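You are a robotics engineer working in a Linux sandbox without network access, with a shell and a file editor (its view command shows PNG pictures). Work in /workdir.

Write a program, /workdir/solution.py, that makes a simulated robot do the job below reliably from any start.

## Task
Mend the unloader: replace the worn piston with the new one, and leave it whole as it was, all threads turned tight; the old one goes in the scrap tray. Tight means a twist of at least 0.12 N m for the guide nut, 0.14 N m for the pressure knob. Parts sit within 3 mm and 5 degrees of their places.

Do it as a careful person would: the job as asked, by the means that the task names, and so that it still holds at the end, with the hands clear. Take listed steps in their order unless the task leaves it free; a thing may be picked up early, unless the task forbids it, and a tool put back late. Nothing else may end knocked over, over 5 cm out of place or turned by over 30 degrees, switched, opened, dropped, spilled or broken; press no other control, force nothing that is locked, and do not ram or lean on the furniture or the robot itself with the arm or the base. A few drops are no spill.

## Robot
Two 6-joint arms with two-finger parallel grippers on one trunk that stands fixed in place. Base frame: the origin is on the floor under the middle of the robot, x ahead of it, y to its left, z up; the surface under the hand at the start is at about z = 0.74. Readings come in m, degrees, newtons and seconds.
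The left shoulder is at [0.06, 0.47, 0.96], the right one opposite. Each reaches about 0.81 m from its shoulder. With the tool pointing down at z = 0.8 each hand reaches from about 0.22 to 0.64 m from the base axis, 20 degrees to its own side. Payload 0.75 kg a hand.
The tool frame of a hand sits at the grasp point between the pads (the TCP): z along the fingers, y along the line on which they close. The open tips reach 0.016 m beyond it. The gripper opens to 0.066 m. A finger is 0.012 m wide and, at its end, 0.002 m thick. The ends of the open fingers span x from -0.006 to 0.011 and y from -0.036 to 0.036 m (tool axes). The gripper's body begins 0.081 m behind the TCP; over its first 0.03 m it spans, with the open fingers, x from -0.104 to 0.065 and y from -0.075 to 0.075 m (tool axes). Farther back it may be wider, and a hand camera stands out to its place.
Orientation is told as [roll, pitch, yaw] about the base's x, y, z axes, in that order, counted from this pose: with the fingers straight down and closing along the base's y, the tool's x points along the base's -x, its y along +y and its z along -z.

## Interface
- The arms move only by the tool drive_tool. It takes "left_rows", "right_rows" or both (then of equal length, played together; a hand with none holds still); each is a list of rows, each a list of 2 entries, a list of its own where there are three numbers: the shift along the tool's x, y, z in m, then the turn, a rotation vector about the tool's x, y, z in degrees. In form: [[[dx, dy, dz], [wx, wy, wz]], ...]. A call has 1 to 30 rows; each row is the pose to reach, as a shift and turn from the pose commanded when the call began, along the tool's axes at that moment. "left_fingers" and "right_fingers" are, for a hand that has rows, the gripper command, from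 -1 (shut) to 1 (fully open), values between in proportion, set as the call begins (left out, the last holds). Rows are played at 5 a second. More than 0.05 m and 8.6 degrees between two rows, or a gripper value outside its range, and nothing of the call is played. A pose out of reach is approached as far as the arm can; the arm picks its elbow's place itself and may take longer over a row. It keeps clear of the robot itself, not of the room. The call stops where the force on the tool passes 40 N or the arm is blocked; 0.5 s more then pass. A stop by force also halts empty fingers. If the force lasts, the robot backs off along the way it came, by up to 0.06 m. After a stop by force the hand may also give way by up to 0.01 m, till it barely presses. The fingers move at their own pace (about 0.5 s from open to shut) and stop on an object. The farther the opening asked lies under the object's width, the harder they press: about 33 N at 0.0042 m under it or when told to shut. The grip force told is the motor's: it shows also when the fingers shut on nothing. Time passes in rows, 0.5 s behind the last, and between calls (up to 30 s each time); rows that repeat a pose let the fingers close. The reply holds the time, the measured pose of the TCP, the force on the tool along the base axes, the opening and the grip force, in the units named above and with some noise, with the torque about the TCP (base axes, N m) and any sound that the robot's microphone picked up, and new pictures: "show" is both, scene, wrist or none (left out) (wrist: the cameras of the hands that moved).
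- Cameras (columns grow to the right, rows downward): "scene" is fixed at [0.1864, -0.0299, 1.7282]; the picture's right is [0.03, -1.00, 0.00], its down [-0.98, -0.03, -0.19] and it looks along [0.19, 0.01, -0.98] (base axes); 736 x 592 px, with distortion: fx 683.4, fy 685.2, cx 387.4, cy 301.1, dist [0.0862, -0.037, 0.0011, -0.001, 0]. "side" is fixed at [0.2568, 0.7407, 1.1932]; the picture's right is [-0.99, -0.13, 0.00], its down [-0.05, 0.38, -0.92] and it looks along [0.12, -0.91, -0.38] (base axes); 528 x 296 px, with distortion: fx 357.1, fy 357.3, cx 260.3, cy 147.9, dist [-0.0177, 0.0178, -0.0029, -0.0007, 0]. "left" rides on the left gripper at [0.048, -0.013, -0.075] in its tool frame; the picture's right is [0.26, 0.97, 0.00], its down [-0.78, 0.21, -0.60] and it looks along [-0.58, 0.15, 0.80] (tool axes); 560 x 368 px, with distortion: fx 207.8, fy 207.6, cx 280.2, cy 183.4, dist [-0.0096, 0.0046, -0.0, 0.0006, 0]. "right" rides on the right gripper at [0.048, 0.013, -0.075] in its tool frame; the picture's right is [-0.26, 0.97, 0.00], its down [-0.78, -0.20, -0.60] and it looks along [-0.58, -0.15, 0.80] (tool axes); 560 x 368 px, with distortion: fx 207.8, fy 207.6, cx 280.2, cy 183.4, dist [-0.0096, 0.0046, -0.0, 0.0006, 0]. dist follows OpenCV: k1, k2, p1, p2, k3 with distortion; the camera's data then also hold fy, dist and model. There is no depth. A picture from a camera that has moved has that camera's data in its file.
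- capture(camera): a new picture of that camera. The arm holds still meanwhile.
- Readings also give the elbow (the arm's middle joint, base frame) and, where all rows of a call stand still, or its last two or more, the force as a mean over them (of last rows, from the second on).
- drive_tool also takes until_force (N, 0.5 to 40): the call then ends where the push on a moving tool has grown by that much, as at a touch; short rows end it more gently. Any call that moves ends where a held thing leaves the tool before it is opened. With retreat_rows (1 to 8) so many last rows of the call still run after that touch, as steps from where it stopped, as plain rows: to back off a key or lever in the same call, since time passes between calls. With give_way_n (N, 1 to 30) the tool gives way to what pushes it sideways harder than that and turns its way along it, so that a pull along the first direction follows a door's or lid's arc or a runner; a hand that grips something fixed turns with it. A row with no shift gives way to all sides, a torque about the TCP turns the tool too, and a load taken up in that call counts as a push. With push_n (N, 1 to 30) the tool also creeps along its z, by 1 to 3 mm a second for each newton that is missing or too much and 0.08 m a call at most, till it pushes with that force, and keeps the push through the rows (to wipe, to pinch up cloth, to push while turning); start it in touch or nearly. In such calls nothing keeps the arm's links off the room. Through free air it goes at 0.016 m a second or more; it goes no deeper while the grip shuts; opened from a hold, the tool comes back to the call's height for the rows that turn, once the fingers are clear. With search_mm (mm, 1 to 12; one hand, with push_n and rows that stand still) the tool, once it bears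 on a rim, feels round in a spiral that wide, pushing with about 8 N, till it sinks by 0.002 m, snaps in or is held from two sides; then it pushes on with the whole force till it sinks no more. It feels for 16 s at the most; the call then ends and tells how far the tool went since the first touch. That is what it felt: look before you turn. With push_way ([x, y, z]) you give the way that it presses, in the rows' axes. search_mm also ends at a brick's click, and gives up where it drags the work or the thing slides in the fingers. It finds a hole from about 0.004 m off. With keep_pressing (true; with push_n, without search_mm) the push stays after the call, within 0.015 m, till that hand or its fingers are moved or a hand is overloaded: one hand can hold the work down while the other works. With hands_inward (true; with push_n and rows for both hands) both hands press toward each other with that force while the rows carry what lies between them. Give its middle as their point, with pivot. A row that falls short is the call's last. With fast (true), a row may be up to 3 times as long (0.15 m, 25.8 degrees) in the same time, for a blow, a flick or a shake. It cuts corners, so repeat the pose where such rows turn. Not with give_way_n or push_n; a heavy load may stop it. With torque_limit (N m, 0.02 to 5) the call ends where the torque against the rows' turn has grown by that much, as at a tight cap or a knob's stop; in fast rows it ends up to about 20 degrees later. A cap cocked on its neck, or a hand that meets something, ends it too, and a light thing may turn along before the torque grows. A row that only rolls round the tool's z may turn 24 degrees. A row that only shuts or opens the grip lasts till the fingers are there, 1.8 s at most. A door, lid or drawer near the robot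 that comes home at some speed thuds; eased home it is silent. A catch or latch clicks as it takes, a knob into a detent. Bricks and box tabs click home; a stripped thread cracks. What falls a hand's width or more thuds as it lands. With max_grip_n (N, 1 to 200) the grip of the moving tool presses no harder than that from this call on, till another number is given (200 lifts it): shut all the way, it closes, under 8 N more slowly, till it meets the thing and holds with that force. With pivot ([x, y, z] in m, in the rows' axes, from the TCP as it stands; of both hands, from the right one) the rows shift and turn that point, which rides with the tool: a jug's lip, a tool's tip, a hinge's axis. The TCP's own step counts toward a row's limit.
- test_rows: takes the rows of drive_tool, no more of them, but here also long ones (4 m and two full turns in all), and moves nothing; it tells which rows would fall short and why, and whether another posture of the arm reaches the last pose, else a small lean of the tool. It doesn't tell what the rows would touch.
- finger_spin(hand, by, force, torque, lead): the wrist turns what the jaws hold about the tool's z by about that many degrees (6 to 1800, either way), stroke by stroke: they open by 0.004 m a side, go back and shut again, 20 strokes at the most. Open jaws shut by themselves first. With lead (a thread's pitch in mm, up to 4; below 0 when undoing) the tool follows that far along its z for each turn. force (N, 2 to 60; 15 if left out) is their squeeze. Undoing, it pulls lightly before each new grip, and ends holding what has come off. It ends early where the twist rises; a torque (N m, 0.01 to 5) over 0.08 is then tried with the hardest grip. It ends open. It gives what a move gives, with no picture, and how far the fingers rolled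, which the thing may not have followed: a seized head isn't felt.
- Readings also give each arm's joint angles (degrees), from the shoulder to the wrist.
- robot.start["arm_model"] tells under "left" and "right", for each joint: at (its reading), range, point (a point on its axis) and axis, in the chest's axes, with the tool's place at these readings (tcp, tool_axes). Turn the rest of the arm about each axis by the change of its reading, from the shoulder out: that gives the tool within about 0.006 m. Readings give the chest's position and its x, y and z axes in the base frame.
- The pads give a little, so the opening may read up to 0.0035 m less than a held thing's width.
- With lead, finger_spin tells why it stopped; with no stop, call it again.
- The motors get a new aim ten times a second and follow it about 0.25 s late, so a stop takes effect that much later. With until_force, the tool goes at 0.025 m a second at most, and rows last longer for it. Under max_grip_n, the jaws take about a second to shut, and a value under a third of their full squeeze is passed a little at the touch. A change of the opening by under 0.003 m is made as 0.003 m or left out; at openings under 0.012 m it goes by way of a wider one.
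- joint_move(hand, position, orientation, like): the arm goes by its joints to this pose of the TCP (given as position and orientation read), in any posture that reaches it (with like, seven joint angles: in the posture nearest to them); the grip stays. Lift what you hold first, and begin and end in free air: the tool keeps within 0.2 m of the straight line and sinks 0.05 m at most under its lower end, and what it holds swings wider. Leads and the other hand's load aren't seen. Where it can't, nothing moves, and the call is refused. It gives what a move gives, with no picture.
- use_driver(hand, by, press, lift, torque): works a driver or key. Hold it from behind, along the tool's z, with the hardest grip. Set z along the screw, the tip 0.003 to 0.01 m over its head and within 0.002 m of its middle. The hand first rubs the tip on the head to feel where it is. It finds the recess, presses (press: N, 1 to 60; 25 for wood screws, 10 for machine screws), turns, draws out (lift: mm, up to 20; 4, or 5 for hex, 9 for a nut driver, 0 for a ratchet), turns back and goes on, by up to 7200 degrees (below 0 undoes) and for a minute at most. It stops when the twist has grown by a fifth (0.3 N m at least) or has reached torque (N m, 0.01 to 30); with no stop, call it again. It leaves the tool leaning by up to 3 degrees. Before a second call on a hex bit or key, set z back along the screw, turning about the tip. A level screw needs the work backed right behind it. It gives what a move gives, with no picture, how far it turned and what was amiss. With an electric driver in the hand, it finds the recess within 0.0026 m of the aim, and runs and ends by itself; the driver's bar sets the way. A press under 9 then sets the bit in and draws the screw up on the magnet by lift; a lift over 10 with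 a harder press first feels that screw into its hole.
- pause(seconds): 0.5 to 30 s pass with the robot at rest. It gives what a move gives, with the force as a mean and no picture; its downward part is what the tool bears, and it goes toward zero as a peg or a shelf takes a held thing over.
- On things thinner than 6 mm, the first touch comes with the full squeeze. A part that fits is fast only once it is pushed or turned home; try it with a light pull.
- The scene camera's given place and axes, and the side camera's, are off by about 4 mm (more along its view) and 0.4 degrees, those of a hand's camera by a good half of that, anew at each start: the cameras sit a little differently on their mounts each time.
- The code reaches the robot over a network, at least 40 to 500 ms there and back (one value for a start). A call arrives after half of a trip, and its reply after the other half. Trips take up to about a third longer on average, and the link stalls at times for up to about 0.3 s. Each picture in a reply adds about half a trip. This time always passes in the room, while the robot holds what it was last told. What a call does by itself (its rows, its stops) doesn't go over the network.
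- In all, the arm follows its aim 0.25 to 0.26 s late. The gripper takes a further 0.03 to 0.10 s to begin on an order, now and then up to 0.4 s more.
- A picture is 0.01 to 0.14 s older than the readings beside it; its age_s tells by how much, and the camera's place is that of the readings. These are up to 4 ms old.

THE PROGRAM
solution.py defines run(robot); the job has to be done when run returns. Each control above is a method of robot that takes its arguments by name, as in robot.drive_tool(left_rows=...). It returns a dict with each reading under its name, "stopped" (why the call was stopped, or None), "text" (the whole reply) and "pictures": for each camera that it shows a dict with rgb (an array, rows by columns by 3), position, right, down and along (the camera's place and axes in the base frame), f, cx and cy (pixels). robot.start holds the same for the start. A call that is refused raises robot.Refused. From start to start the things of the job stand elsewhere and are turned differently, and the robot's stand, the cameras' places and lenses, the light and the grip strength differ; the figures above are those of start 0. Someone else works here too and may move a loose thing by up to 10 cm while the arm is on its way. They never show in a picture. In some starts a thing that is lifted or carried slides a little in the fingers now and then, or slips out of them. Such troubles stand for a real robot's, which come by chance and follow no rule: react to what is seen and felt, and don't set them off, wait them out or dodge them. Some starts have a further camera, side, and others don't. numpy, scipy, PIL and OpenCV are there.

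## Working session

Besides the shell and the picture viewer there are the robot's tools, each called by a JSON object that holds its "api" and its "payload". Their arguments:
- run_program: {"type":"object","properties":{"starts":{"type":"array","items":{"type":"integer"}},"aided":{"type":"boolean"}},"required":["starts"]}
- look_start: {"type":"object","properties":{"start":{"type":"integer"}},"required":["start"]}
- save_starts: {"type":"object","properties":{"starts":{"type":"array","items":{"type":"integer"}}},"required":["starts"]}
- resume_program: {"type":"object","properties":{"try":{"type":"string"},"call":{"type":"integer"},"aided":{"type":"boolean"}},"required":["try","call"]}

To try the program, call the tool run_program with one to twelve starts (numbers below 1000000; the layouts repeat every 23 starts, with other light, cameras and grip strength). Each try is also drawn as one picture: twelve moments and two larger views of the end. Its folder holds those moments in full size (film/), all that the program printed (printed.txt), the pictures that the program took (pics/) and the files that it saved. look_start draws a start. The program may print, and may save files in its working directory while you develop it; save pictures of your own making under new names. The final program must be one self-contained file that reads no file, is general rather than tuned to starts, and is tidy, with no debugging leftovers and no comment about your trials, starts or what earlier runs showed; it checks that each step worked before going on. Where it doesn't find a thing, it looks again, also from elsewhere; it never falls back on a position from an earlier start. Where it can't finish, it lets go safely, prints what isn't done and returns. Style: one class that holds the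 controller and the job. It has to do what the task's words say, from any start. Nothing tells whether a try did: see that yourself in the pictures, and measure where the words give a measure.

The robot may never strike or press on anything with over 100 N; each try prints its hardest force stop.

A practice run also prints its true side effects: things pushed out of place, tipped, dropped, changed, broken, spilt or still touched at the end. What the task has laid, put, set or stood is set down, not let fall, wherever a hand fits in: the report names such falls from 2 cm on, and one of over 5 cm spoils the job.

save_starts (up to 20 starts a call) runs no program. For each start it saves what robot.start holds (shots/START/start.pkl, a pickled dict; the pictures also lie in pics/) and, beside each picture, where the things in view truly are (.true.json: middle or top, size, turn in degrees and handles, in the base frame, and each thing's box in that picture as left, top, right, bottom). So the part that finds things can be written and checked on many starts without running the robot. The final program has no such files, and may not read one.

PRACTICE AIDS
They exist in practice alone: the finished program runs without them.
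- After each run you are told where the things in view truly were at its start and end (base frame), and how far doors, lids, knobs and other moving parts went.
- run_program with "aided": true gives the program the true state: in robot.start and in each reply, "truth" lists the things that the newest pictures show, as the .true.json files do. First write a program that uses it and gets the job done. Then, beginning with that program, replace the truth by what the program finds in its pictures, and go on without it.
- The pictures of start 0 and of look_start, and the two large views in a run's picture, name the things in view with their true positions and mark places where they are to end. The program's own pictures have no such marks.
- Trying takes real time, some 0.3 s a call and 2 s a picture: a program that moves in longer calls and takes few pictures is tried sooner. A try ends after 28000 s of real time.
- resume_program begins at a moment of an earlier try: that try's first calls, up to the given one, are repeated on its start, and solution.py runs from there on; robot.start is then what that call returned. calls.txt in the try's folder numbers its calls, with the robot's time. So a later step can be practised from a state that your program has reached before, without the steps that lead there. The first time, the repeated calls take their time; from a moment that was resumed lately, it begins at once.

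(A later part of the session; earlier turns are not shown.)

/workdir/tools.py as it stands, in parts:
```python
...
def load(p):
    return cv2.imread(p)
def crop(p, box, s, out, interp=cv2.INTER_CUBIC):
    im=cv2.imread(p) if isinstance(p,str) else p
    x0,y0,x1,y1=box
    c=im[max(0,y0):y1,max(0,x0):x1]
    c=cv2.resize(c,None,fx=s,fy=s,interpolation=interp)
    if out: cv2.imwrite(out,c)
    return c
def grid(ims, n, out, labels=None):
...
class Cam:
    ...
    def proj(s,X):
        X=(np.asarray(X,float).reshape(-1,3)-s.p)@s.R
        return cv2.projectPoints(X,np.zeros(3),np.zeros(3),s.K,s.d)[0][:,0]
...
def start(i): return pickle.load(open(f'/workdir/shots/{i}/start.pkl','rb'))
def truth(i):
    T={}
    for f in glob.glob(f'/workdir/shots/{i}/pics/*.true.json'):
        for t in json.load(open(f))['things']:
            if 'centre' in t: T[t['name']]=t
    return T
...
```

```bash
cd /workdir && ls runs/016_start0 runs/015_start0 | head -60; cat runs/016_start0/dev.txt | cut -c1-220 | head -70; cat shots/0/pics/000_scene.true.json | head -c 3000
```

```text
runs/015_start0:
calls.txt
dev.txt
film
film.png
pics
printed.txt
solution.py
state_l.pkl
state_m.pkl

runs/016_start0:
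calls.txt
dev.txt
film
film.png
pics
printed.txt
solution.py
state_n.pkl
state_o.pkl
state_p.pkl
[440 632s 1r]  tcp [-0.76  0.03 82.69] tilt [ 0.12 -0.26] yaw 34 open 23.2 grip 19.2 F [-0.5, -1.9, 1.3] M [-0.01, 0.2, 0.19] elbow 57
[443 636s 5r] [0, 0, 135] tcp [  0.13   0.99 133.94] tilt [ 0.08 -0.06] yaw 38 open 40.2 grip 0.1 F [1.6, 2.0, 0.4] M [-0.13, 0.23, -0.03] elbow 52
[444 638s 7r] [-9, -101, 135] tcp [  -6.19 -104.01  134.13] tilt [0.17 0.45] yaw 46 open 40.2 grip 0.0 F [0.4, 0.4, -0.7] M [0.15, -0.09, 0.01] elbow 82
[445 640s 9r] [-9, -101, 60] tcp [ -8.96 -98.82  62.86] tilt [0.09 0.06] yaw 45 open 40.2 grip 0.1 F [1.1, 0.8, -0.3] M [0.07, 0.07, -0.05] elbow 86
[446 640s 10r]     valve spring [  -9. -101.   16.] [0.021, 0.021, 0.032] yaw -90.0 tilt 0 [0.74, 0.772]
[449 645s 14r] [-9, -101, 27] tcp [  -8.61 -100.75   26.46] tilt [0.16 0.03] yaw 45 open 40.2 grip 0.1 F [-4.7, -4.4, 0.0] M [0.2, -0.13, -0.03] elbow 86
[450 647s 16r] shut tcp [  -9.27 -101.3    26.47] tilt [-0.07 -0.17] yaw 45 open 19.8 grip 13.3 F [-5.0, -4.7, 0.3] M [0.24, -0.15, -0.02] elbow 86
[452 650s 19r] [-9, -101, 145] tcp [ -10.5  -100.98  144.84] tilt [0.09 0.19] yaw 45 open 19.8 grip 12.8 F [-1.2, -1.9, -0.4] M [0.16, -0.08, 0.01] elbow 82
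[453 652s 22r] [0.0, 0.0, 136.5] tcp [  0.32   0.37 137.1 ] tilt [-0.1  -0.35] yaw 45 open 19.8 grip 12.4 F [-5.9, -7.0, 0.3] M [-0.04, 0.05, -0.03] elbow 51
[454 652s 23r]     valve spring [  0.   0. 127.] [0.021, 0.021, 0.032] yaw -90.0 tilt 0 [0.851, 0.883]
[454 652s 23r] --- 2 45
[460 661s 33r] [1.4, 1.4, 134.5] tcp [  1.44   1.   133.91] tilt [-0.15 -0.14] yaw 46 open 19.8 grip 13.5 F [0.4, -0.1, -0.8] M [-0.16, 0.17, 0.01] elbow 51
[461 663s 35r] [1.4, 1.4, 122.5] tcp [  1.81   1.59 123.81] tilt [0.03 0.05] yaw 46 open 19.8 grip 12.8 F [1.8, 1.2, -0.3] M [0.07, -0.01, 0.04] elbow 52
[462 663s 36r]     valve spring [  2.   1. 114.] [0.021, 0.021, 0.032] yaw -89.0 tilt 0 [0.838, 0.87]
[463 665s 37r] [1.4, 1.4, 138.5] tcp [  1.37   0.89 138.01] tilt [-0.16 -0.14] yaw 46 open 19.8 grip 13.2 F [-7.7, -8.4, -1.6] M [0.16, -0.13, 0.02] elbow 51
[463 665s 37r] --- 2 135
[468 672s 44r] [-1.4, 1.4, 134.5] tcp [ -0.93   1.43 133.75] tilt [0.05 0.07] yaw 46 open 19.8 grip 13.1 F [1.0, 0.6, 0.3] M [-0.15, 0.15, -0.03] elbow 52
[469 674s 46r] [-1.4, 1.4, 122.5] tcp [ -0.88   1.73 120.64] tilt [-0.08 -0.06] yaw 46 open 19.8 grip 12.9 F [3.9, 5.3, -1.0] M [0.0, 0.05, -0.02] elbow 53
[470 674s 47r]     valve spring [ -1.   1. 111.] [0.021, 0.021, 0.032] yaw -89.0 tilt 0 [0.835, 0.867]
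[471 676s 49r] [-1.4, 1.4, 138.5] tcp [ -2.45  -0.23 138.78] tilt [0.2 0.1] yaw 46 open 19.8 grip 12.8 F [-0.7, 0.1, -1.0] M [0.13, -0.1, -0.01] elbow 53
[471 676s 49r] --- 3 225
[474 680s 54r] [-2.1, -2.1, 134.5] tcp [ -2.44  -1.62 135.13] tilt [-0.07 -0.19] yaw 46 open 19.8 grip 13.2 F [-8.4, -9.1, -2.5] M [0.19, -0.14, 0.02] elbow 53
[475 682s 56r] [-2.1, -2.1, 122.5] tcp [ -2.39  -1.09 121.84] tilt [-0.19 -0.05] yaw 46 open 19.8 grip 13.0 F [-4.8, -4.9, -3.5] M [0.22, -0.16, 0.0] elbow 55
[476 682s 57r]     valve spring [ -2.  -1. 112.] [0.021, 0.021, 0.032] yaw -89.0 tilt 0 [0.836, 0.868]
[477 684s 59r] [-2.1, -2.1, 138.5] tcp [ -2.95  -2.32 137.45] tilt [-0.07 -0.06] yaw 46 open 19.8 grip 12.8 F [-4.8, -5.0, -1.3] M [0.14, -0.08, 0.02] elbow 54
[477 684s 59r] --- 3 315
[481 690s 65r] [2.1, -2.1, 134.5] tcp [  1.46  -2.11 133.32] tilt [-0.07 -0.08] yaw 46 open 19.8 grip 13.0 F [-1.6, -0.2, -0.8] M [0.19, -0.15, 0.0] elbow 53
[482 692s 67r] [2.1, -2.1, 122.5] tcp [  1.92  -0.83 122.02] tilt [-0.12 -0.1 ] yaw 46 open 19.8 grip 12.8 F [1.3, 1.8, -0.6] M [-0.03, 0.04, 0.0] elbow 53
[483 692s 68r]     valve spring [  2.  -1. 112.] [0.021, 0.021, 0.032] yaw -89.0 tilt 0 [0.836, 0.868]
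[484 694s 70r] [2.1, -2.1, 138.5] tcp [ -0.53  -2.6  135.23] tilt [-0.28 -0.15] yaw 46 open 19.8 grip 12.8 F [-0.5, 0.0, -0.8] M [0.18, -0.14, -0.02] elbow 53
[484 694s 70r] --- 0 0
[485 695s 71r] [0.0, 0.0, 134.5] tcp [ -0.26  -0.5  134.21] tilt [ 0.09 -0.19] yaw 46 open 19.8 grip 13.0 F [-6.5, -7.5, -1.7] M [0.16, -0.14, 0.02] elbow 52
[486 697s 74r] [0.0, 0.0, 122.5] tcp [  0.04   0.54 123.56] tilt [0.14 0.16] yaw 46 open 19.8 grip 12.6 F [3.3, 2.4, 1.8] M [-0.17, 0.13, 0.0] elbow 54
[487 697s 75r]     valve spring [  0.   0. 114.] [0.021, 0.021, 0.032] yaw -89.0 tilt 0 [0.838, 0.87]
[488 700s 77r] [0.0, 0.0, 103.5] tcp [ -0.28   0.59 105.14] tilt [0. 0.] yaw 46 open 19.8 grip 12.6 F [1.0, 1.4, 0.7] M [-0.15, 0.13, -0.03] elbow 55
[490 703s 79r] [0, 0, 140] tcp [ -0.88  -0.14 139.84] tilt [-0.06 -0.06] yaw 46 open 39.8 grip 0.0 F [4.4, 4.1, 0.7] M [-0.04, 0.07, 0.02] elbow 52
[492 704s 81r]     valve spring [ 0.  0. 95.] [0.021, 0.021, 0.032] yaw -89.0 tilt 0 [0.819, 0.851]
[493 707s 83r] [42, -139, 140] tcp [  41.54 -139.83  140.06] tilt [-0.19  0.35] yaw 45 open 64.0 grip 0.2 F [-2.7, -2.9, -2.4] M [0.04, -0.23, 0.06] elbow 76
[494 709s 84r] [42, -139, 100] tcp [  44.37 -137.6   102.3 ] tilt [-0.03  0.25] yaw 45 open 64.0 grip 0.0 F [-5.2, -5.0, -0.4] M [0.16, -0.17, -0.04] elbow 77
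[495 709s 85r]     pressure knob [  42. -140.   33.] [0.041, 0.041, 0.066] yaw -146.0 tilt 0 [0.74, 0.806]
[499 716s 89r] [42, -139, 45] tcp [  42.17 -138.5    45.19] tilt [0.11 0.04] yaw 45 open 64.0 grip 0.0 F [5.2, 1.4, -0.2] M [-0.14, 0.13, 0.05] elbow 80
[500 717s 91r] shut tcp [  41.57 -138.98   45.36] tilt [-0.08 -0.06] yaw 45 open 39.0 grip 23.2 F [-4.3, -3.1, -0.6] M [0.21, -0.14, -0.01] elbow 80
[502 720s 94r] [42.0, -139.0, 165.4] tcp [  41.57 -138.36  166.82] tilt [-0.15  0.08] yaw 45 open 39.0 grip 22.9 F [0.7, -0.3, -0.1] M [-0.17, 0.14, 0.03] elbow 73
[503 722s 97r] [0.0, 0.0, 163.4] tcp [ -1.88   0.24 160.89] tilt [ 0.07 -0.51] yaw 45 open 39.0 grip 22.8 F [3.2, 2.8, 1.0] M [-0.12, 0.15, 0.0] elbow 49
[504 722s 98r]     pressure knob [ -1.   0. 149.] [0.041, 0.041, 0.066] yaw -147.0 tilt 0 [0.856, 0.922]
[504 722s 98r] saved n
[504 722s 98r] --- 3 45
[505 724s 100r] [2.1, 2.1, 161.4] tcp [  2.66   1.75 161.11] tilt [ 0.02 -0.09] yaw 46 open 39.0 grip 22.7 F [-3.2, -3.2, -1.3] M [-0.02, -0.09, 0.01] elbow 47
[506 726s 102r] [2.1, 2.1, 140.4] tcp [  3.14   2.34 141.61] tilt [ 0.1  -0.01] yaw 46 open 39.0 grip 23.1 F [-9.2, -9.9, -1.3] M [0.18, -0.16, 0.0] elbow 50
[507 729s 105r] [2.1, 2.1, 117.4] tcp [  5.62   3.68 122.37] tilt [0.79 0.69] yaw 46 open 39.0 grip 22.3 F [4.6, 4.3, 4.5] M [0.11, -0.06, -0.01] elbow 52
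[508 731s 108r] [2.1, 2.1, 105.4] tcp [  4.02   3.35 108.46] tilt [0.44 0.41] yaw 46 open 39.0 grip 23.0 F [-8.0, -7.9, -3.1] M [0.23, -0.19, -0.01] elbow 53
[509 733s 111r] [2.1, 2.1, 100.4] tcp [  4.08   3.32 105.29] tilt [0.66 0.55] yaw 46 open 39.0 grip 22.5 F [-7.0, -7.3, 0.0] M [0.2, -0.22, 0.01] elbow 54
[510 733s 112r]     pressure knob [ 4.  3. 93.] [0.041, 0.041, 0.066] yaw -148.0 tilt 10 [0.797, 0.87]
[511 735s 115r] [2.1, 2.1, 161.4] tcp [  1.97   1.27 159.55] tilt [0.21 0.1 ] yaw 46 open 39.0 grip 22.6 F [-8.2, -8.7, -3.4] M [0.19, -0.09, 0.0] elbow 48
[511 735s 115r] --- 3 135
[514 739s 121r] [-2.1, 2.1, 161.4] tcp [ -2.12   2.02 162.58] tilt [-0.18 -0.02] yaw 46 open 39.0 grip 22.4 F [-8.1, -8.5, -2.2] M [0.18, -0.11, 0.02] elbow 48
[515 742s 123r] [-2.1, 2.1, 140.4] tcp [ -1.4    1.73 142.42] tilt [ 0.15 -0.09] yaw 46 open 39.0 grip 22.7 F [-6.5, -6.4, -2.8] M [0.18, -0.12, 0.0] elbow 51
[516 744s 127r] [-2.1, 2.1, 117.4] tcp [  1.83   3.15 121.76] tilt [0.57 0.27] yaw 46 open 39.0 grip 22.2 F [-7.3, -9.0, -3.3] M [0.3, -0.23, 0.05] elbow 53
[517 746s 130r] [-2.1, 2.1, 105.4] tcp [  2.89   3.04 108.97] tilt [0.64 0.53] yaw 46 open 39.0 grip 22.9 F [1.2, 1.1, -1.2] M [0.3, -0.19, 0.02] elbow 54
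[518 748s 133r] [-2.1, 2.1, 100.4] tcp [  2.63   2.88 104.67] tilt [0.71 0.6 ] yaw 46 open 39.0 grip 22.5 F [-2.3, -1.9, 0.9] M [0.31, -0.17, -0.02] elbow 55
[519 748s 134r]     pressure knob [ 3.  3. 93.] [0.041, 0.041, 0.066] yaw -148.0 tilt 8 [0.797, 0.869]
[520 750s 138r] [-2.1, 2.1, 161.4] tcp [ -0.37   0.8  164.87] tilt [0.04 0.08] yaw 46 open 39.0 grip 21.9 F [-4.7, -5.7, -2.1] M [0.05, -0.08, 0.04] elbow 48
[520 750s 138r] --- 0 0
[524 756s 144r] [0.0, 0.0, 161.4] tcp [ -0.44   0.47 161.73] tilt [-0.06 -0.04] yaw 46 open 38.8 grip 23.4 F [-4.6, -5.5, -1.5] M [0.05, -0.04, 0.0] elbow 49
[525 758s 147r] [0.0, 0.0, 140.4] tcp [ -0.37   0.57 137.95] tilt [-0.07 -0.05] yaw 46 open 38.8 grip 22.8 F [-3.2, -1.5, -1.8] M [0.17, -0.1, 0.02] elbow 52
[526 760s 150r] [0.0, 0.0, 117.4] tcp [  0.91   1.83 115.16] tilt [0.21 0.23] yaw 46 open 38.8 grip 22.4 F [8.7, 10.3, 1.1] M [-0.1, 0.07, -0.02] elbow 54
[527 762s 152r] [0.0, 0.0, 105.4] tcp [  1.59   1.72 105.97] tilt [0.49 0.46] yaw 46 open 38.8 grip 22.8 F [2.5, 3.2, -0.3] M [0.14, -0.11, 0.05] elbow 55
[528 764s 155r] [0.0, 0.0, 100.4] tcp [  1.51   1.36 103.65] tilt [0.41 0.37] yaw 46 open 38.8 grip 22.6 F [-6.2, -6.0, 1.7] M [0.2, -0.18, 0.04] elbow 55
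[529 764s 156r]     pressure knob [ 2.  1. 92.] [0.041, 0.041, 0.066] yaw -147.0 tilt 4 [0.798, 0.867]
[529 764s 156r] saved o
{"time_s": 0.0, "things": [{"name": "new piston", "centre": [0.332, -0.15, 0.772], "size": [0.017, 0.017, 0.064], "yaw": -164.0, "tilt": 0, "foot_top_z": [0.74, 0.804], "box": [463, 319, 478, 335]}, {"name": "pressure knob", "centre": [0.44, -0.07, 0.825], "size": [0.041, 0.041, 0.066], "yaw": -90.0, "tilt": 0, "foot_top_z": [0.792, 0.858], "box": [403, 218, 435, 261]}, {"name": "scrap tray", "top": [0.385, 0.146, 0.744], "size": [0.114, 0.144], "yaw": -81.0}, {"name": "scrap tray", "centre": [0.385, 0.146, 0.753], "size": [0.12, 0.15, 0.026], "yaw": -81.0, "tilt": 0, "foot_top_z": [0.74, 0.766], "box": [221, 229, 312, 341]}, {"name": "piston collar", "centre": [0.38, -0.235, 0.747], "size": [0.048, 0.048, 0.014], "yaw": -90.0, "tilt": 0, "foot_top_z": [0.74, 0.754], "box": [511, 281, 546, 315]}, {"name": "brush strip", "centre": [0.41, -0.412, 0.758], "size": [0.183, 0.042, 0.037], "yaw": 0.0, "tilt": 0, "foot_top_z": [0.74, 0.777], "box": [637, 292, 677, 346]}, {"name": "brush strip", "centre": [0.41, -0.462, 0.758], "size": [0.183, 0.042, 0.037], "yaw": 0.0, "tilt": 0, "foot_top_z": [0.74, 0.777], "box": [672, 297, 714, 348]}, {"name": "brush strip", "centre": [0.41, -0.512, 0.758], "size": [0.183, 0.042, 0.037], "yaw": 0.0, "tilt": 0, "foot_top_z": [0.74, 0.777]}, {"name": "leaflet", "centre": [0.699, -0.127, 0.873], "size": [0.42, 0.193, 0.265], "yaw": -98.0, "tilt": 0, "foot_top_z": [0.74, 1.005], "box": [311, -10, 659, 172]}, {"name": "brush strip", "centre": [0.41, -0.562, 0.758], "size": [0.183, 0.042, 0.037], "yaw": 0.0, "tilt": 0, "foot_top_z": [0.74, 0.777]}]}
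```

View /workdir/start0/pics/000_scene.png

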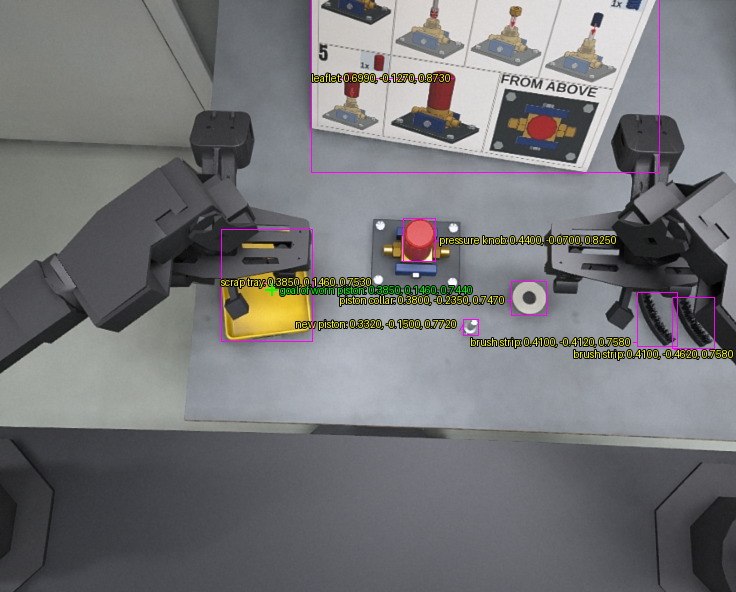

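```bash
cd /workdir && cat > t10.py <<'E'
from tools import *
for i in range(23):
    T=truth(i); T2=truth(i+23) if i+23<40 else {}
    T={**T2,**T}
    s=start(i)
    k=T.get('pressure knob'); p=T.get('new piston'); t=T.get('scrap tray'); l=T.get('leaflet')
    v=np.array(k['centre'][:2]); sh=np.array([.06,.47*np.sign(v[1])]); so=sh*[1,-1]
    f=lambda a:'None' if a is None else '(%.3f,%.3f) r%.3f o%.3f d%.3f'%(*a['centre'][:2],np.linalg.norm(a['centre'][:2]-sh),np.linalg.norm(a['centre'][:2]-so),np.linalg.norm(a['centre'][:2]-v))
    print(i,'V',v,'r%.3f'%np.linalg.norm(v-sh),'| P',f(p),'| T',f(t),t and t['yaw'],'| L',l and (l['centre'][:2],l['yaw']),'side' in s['pictures'])
E
python t10.py; python - <<'E'
import pickle
s=pickle.load(open('/workdir/shots/0/start.pkl','rb'))
print(s.keys()); print(s['arm_model']['right'])
E
```

```text
0 V [ 0.44 -0.07] r0.552 | P (0.332,-0.150) r0.420 o0.677 d0.134 | T (0.385,0.146) r0.696 o0.459 d0.223 -81.0 | L ([0.699, -0.127], -98.0) True
1 V [0.44 0.13] r0.510 | P (0.401,0.036) r0.552 o0.610 d0.102 | T (0.414,0.326) r0.382 o0.871 d0.198 -60.0 | L ([0.648, 0.09], -89.0) True
2 V [0.44 0.03] r0.581 | P (0.411,-0.188) r0.746 o0.450 d0.220 | T (0.352,0.170) r0.419 o0.703 d0.165 -65.0 | L ([0.628, 0.109], -84.0) True
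3 V [ 0.44 -0.02] r0.589 | P (0.276,-0.168) r0.371 o0.674 d0.221 | T (0.375,0.133) r0.680 o0.461 d0.166 -98.0 | L ([0.638, -0.08], -93.0) True
4 V [ 0.44 -0.02] r0.589 | P (0.452,-0.162) r0.499 o0.744 d0.143 | T (0.362,0.184) r0.720 o0.416 d0.218 -53.0 | L ([0.648, -0.06], -101.0) True
5 V [0.44 0.03] r0.581 | P (0.303,-0.115) r0.633 o0.430 d0.199 | T (0.402,0.218) r0.425 o0.768 d0.192 -119.0 | L ([0.649, -0.046], -85.0) True
6 V [ 0.44 -0.02] r0.589 | P (0.315,0.009) r0.543 o0.527 d0.128 | T (0.421,0.135) r0.705 o0.492 d0.156 -66.0 | L ([0.692, -0.026], -102.0) True
7 V [0.49 0.08] r0.581 | P (0.389,0.147) r0.461 o0.699 d0.121 | T (0.419,0.246) r0.423 o0.801 d0.181 -89.0 | L ([0.7, 0.07], -75.0) True
8 V [ 0.44 -0.07] r0.552 | P (0.497,0.045) r0.675 o0.610 d0.128 | T (0.371,0.113) r0.661 o0.473 d0.196 -126.0 | L ([0.695, -0.068], -99.0) True
9 V [ 0.44 -0.07] r0.552 | P (0.298,-0.027) r0.503 o0.551 d0.148 | T (0.365,0.103) r0.649 o0.477 d0.189 -87.0 | L ([0.635, -0.19], -84.0) True
10 V [0.49 0.13] r0.548 | P (0.493,-0.006) r0.643 o0.635 d0.136 | T (0.359,0.293) r0.347 o0.819 d0.209 -93.0 | L ([0.729, 0.2], -103.0) True
11 V [ 0.44 -0.07] r0.552 | P (0.289,-0.037) r0.490 o0.556 d0.155 | T (0.382,0.118) r0.670 o0.477 d0.197 -95.0 | L ([0.701, 0.005], -92.0) True
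12 V [0.44 0.03] r0.581 | P (0.309,-0.031) r0.559 o0.505 d0.145 | T (0.392,0.221) r0.415 o0.767 d0.197 -121.0 | L ([0.72, -0.096], -85.0) True
13 V [0.44 0.03] r0.581 | P (0.462,-0.115) r0.710 o0.536 d0.147 | T (0.373,0.205) r0.410 o0.744 d0.187 -74.0 | L ([0.644, -0.077], -84.0) True
14 V [0.44 0.08] r0.545 | P (0.284,-0.103) r0.615 o0.430 d0.240 | T (0.414,0.280) r0.402 o0.829 d0.202 -88.0 | L ([0.659, 0.008], -106.0) True
15 V [0.44 0.03] r0.581 | P (0.306,0.003) r0.528 o0.533 d0.137 | T (0.387,0.199) r0.425 o0.745 d0.177 -93.0 | L ([0.702, 0.039], -74.0) True
16 V [0.44 0.13] r0.510 | P (0.431,0.056) r0.556 o0.644 d0.075 | T (0.359,0.281) r0.354 o0.808 d0.171 -68.0 | L ([0.7, 0.215], -91.0) True
17 V [ 0.44 -0.07] r0.552 | P (0.429,-0.144) r0.492 o0.716 d0.075 | T (0.391,0.135) r0.690 o0.471 d0.211 -87.0 | L None True
18 V [0.44 0.08] r0.545 | P (0.454,0.001) r0.613 o0.614 d0.080 | T (0.422,0.298) r0.401 o0.849 d0.219 -72.0 | L ([0.615, -0.022], -90.0) True
19 V [ 0.49 -0.07] r0.587 | P (0.481,-0.195) r0.503 o0.787 d0.125 | T (0.474,0.121) r0.722 o0.541 d0.192 -81.0 | L None True
20 V [0.49 0.08] r0.581 | P (0.425,-0.181) r0.746 o0.466 d0.269 | T (0.356,0.181) r0.414 o0.715 d0.168 -111.0 | L None True
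21 V [0.49 0.08] r0.581 | P (0.357,0.105) r0.471 o0.647 d0.135 | T (0.438,0.274) r0.426 o0.835 d0.201 -91.0 | L None True
22 V [ 0.44 -0.07] r0.552 | P (0.397,-0.166) r0.454 o0.720 d0.105 | T (0.455,0.144) r0.730 o0.512 d0.215 -86.0 | L ([0.711, -0.2], -107.0) True
dict_keys(['stopped', 'text', 'time', 'left_position', 'left_orientation', 'left_wrist_force', 'left_wrist_torque', 'left_opening', 'left_grip_force', 'left_joint angles', 'left_elbow', 'right_position', 'right_orientation', 'right_wrist_force', 'right_wrist_torque', 'right_opening', 'right_grip_force', 'right_joint angles', 'right_elbow', 'chest position', 'chest axes', 'pictures', 'arm_model'])
{'at': [39.09, 0.94, 0.0, 88.31, -0.06, 91.7, 38.93], 'range': [[-175.0, 175.0], [-104.0, 70.0], [0.0, 0.0], [2.0, 178.0], [-175.0, 175.0], [-105.0, 126.0], [-175.0, 175.0]], 'point': [[0.06, -0.47, -0.0481], [0.06, -0.47, 0.0], [0.06, -0.47, 0.0], [0.11, -0.4294, 0.299], [0.2652, -0.3032, 0.3016], [0.3428, -0.2402, 0.3029], [0.3416, -0.2414, 0.1982]], 'axis': [[0.0, 0.0, 1.0], [-0.6306, 0.7761, 0.0], [0.0, 0.0, 0.0], [-0.6306, 0.7761, 0.0], [0.776, 0.6305, 0.0131], [-0.6306, 0.7761, -0.0011], [-0.0121, -0.0112, -0.9999]], 'slides': [False, False, False, False, False, False, False], 'tcp': [0.3405, -0.2424, 0.1032], 'tool_axes': [[-0.9999, -0.002, 0.0113], [-0.0021, 0.9999, -0.0112], [-0.0113, -0.0112, -0.9999]]}
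```

```bash
cd /workdir && ls runs; ls runs/*/views*.pkl; for d in 008 010 012 013 014 015 016; do echo $d $(ls runs/${d}_start0/pics/*.png 2>/dev/null| wc -l); done; ls runs/014_start0/pics | head -20
```

```text
003_start0
004_start0
004_start1
004_start16
004_start17
005_start0
005_start16
006_start0
007_start0
008_start0
009_start0
010_start0
011_start0
012_start0
013_start0
014_start0
015_start0
016_start0
runs/008_start0/views.pkl
runs/010_start0/views.pkl
runs/012_start0/views_rod.pkl
runs/013_start0/views_bore.pkl
runs/013_start0/views_new.pkl
008 13
010 14
012 15
013 22
014 15
015 6
016 27
369_right.json
369_right.png
374_right.json
374_right.png
378_right.json
378_right.png
386_right.json
386_right.png
389_right.json
389_right.png
396_right.json
396_right.png
400_right.json
400_right.png
410_right.json
410_right.png
418_right.json
418_right.png
427_right.json
427_right.png
```

```bash
cd /workdir && python - <<'E'
from tools import *
for d in ('012','013'):
    fs=sorted(glob.glob(f'runs/{d}_start0/pics/*_right.png'))
    grid([crop(f,(130,20,430,300),1.2,None) for f in fs],6,f'v/g{d}.jpg',[os.path.basename(f)[:3] for f in fs])
fs=sorted(glob.glob(f'runs/014_start0/pics/*_right.png'))[::2]+sorted(glob.glob(f'runs/016_start0/pics/*_right.png'))[:16]
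grid([crop(f,(130,20,430,300),1.2,None) for f in fs],6,f'v/g016.jpg',[os.path.basename(f)[:3] for f in fs])
E
```

```text
(no output)
```

View /workdir/v/g013.jpg

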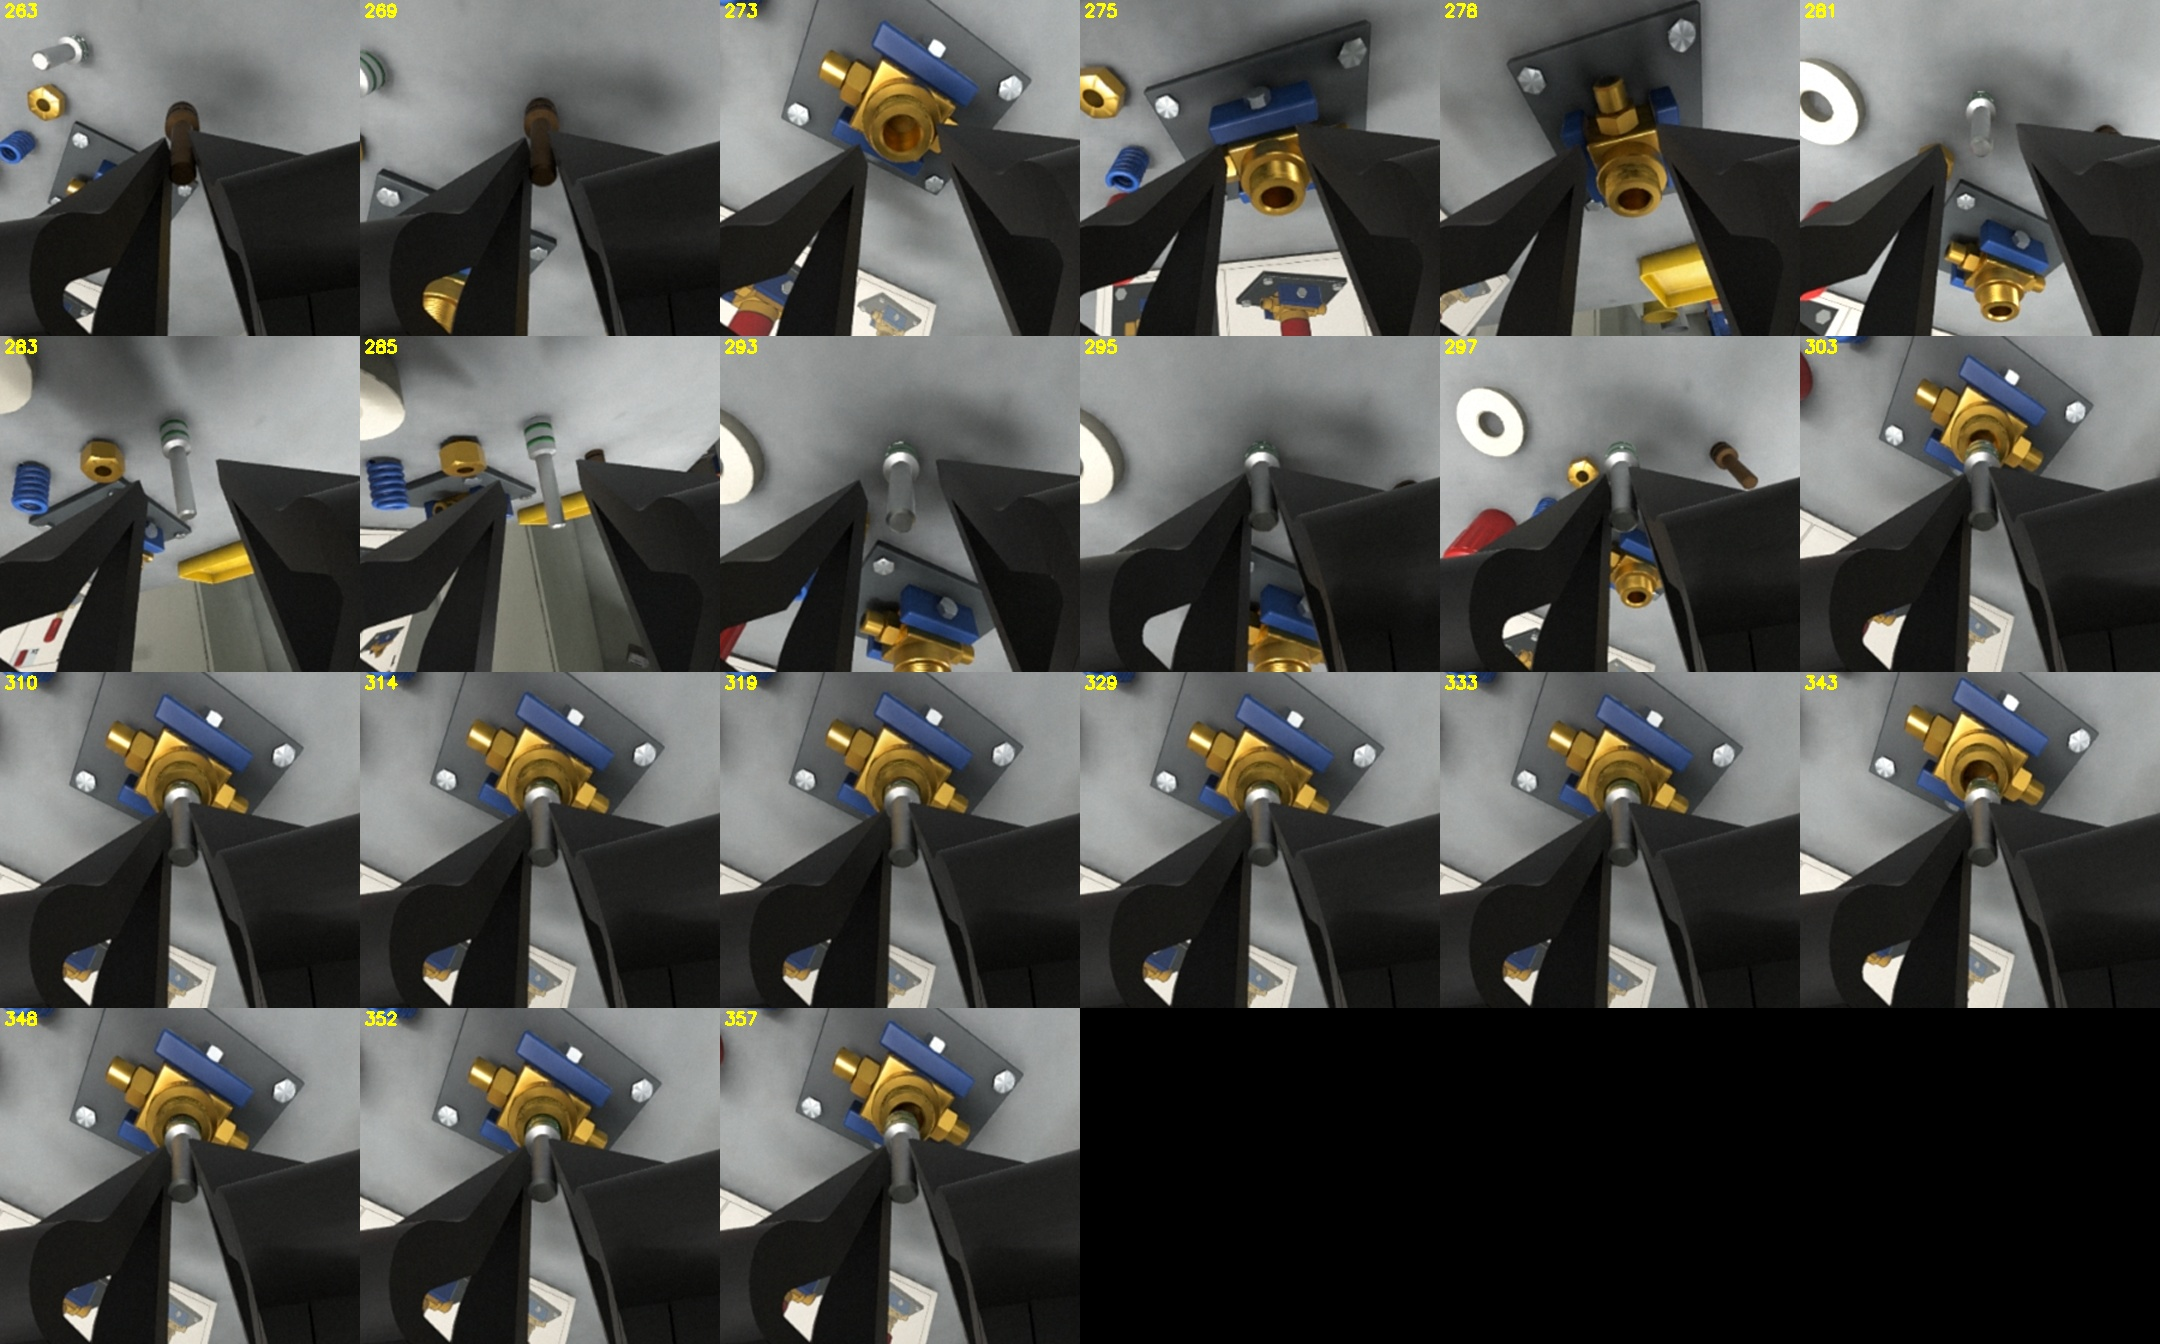

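View /workdir/v/g016.jpg

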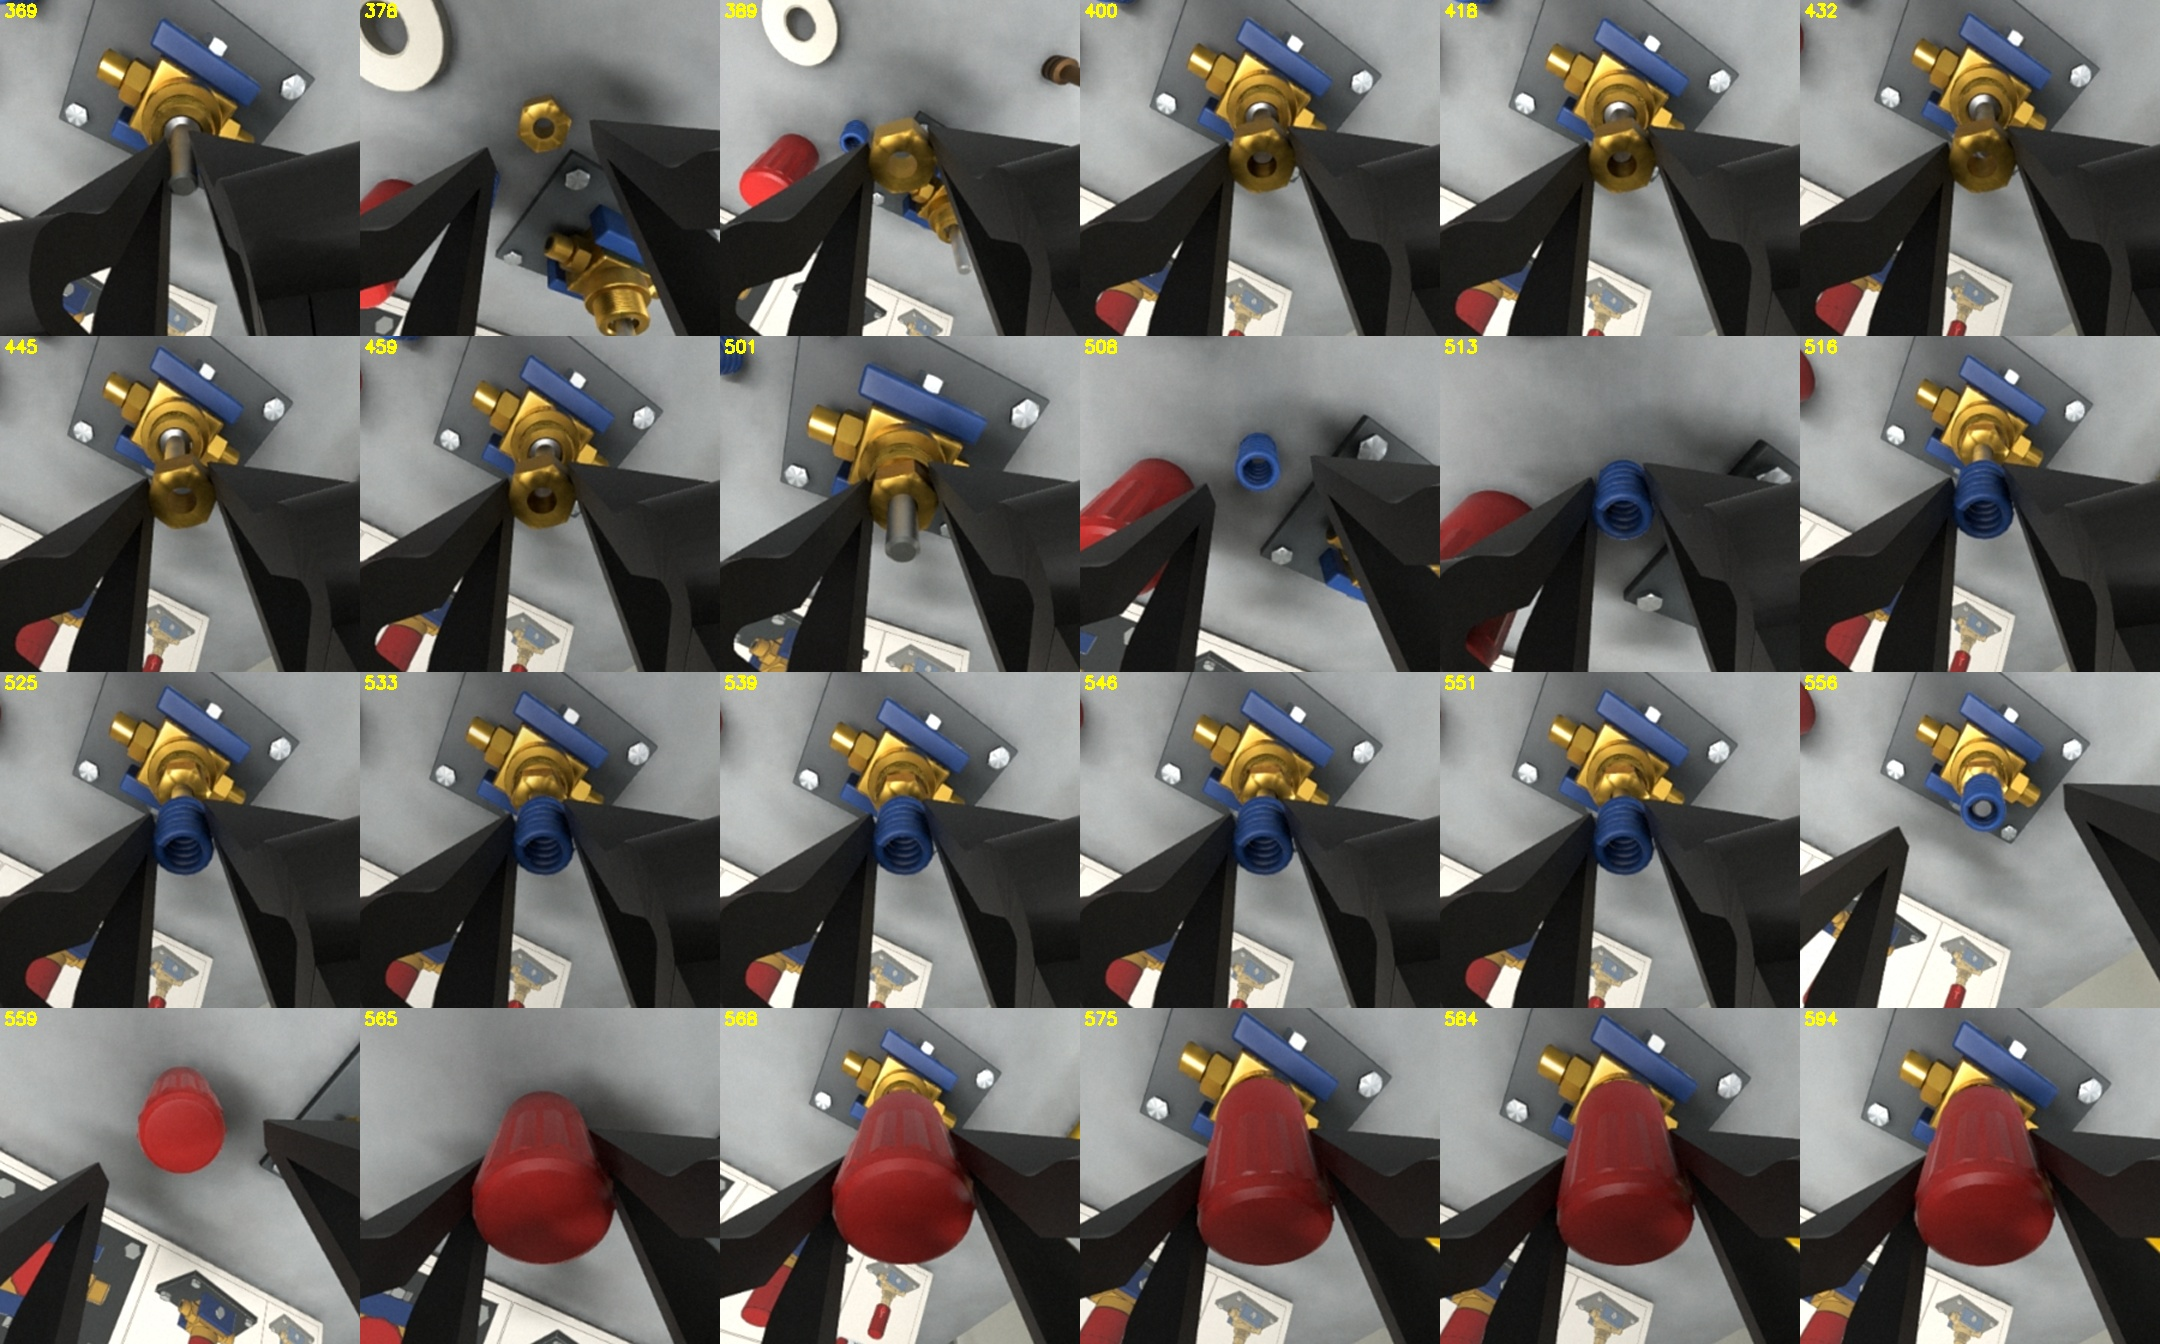

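```bash
cd /workdir && python - <<'E'
from tools import *
ims=[];L=[]
for i in range(40):
    T={**truth(i%23),**truth(i)}; s=start(i); c=Cam(s['pictures']['scene'])
    u,v=c.proj(T['new piston']['centre'])[0].round().astype(int)
    ims.append(crop(c.rgb[...,::-1].copy(),(u-24,v-24,u+24,v+24),4,None)); L.append(i)
grid(ims,10,'v/a.jpg',L)
ims=[cv2.resize(start(i)['pictures']['scene']['rgb'][...,::-1],(490,394),interpolation=cv2.INTER_AREA) for i in (1,2,4,7,10,13,16,18,19,20,21,22)]
grid(ims,4,'v/b.jpg',(1,2,4,7,10,13,16,18,19,20,21,22))
E
```

```text
(no output)
```

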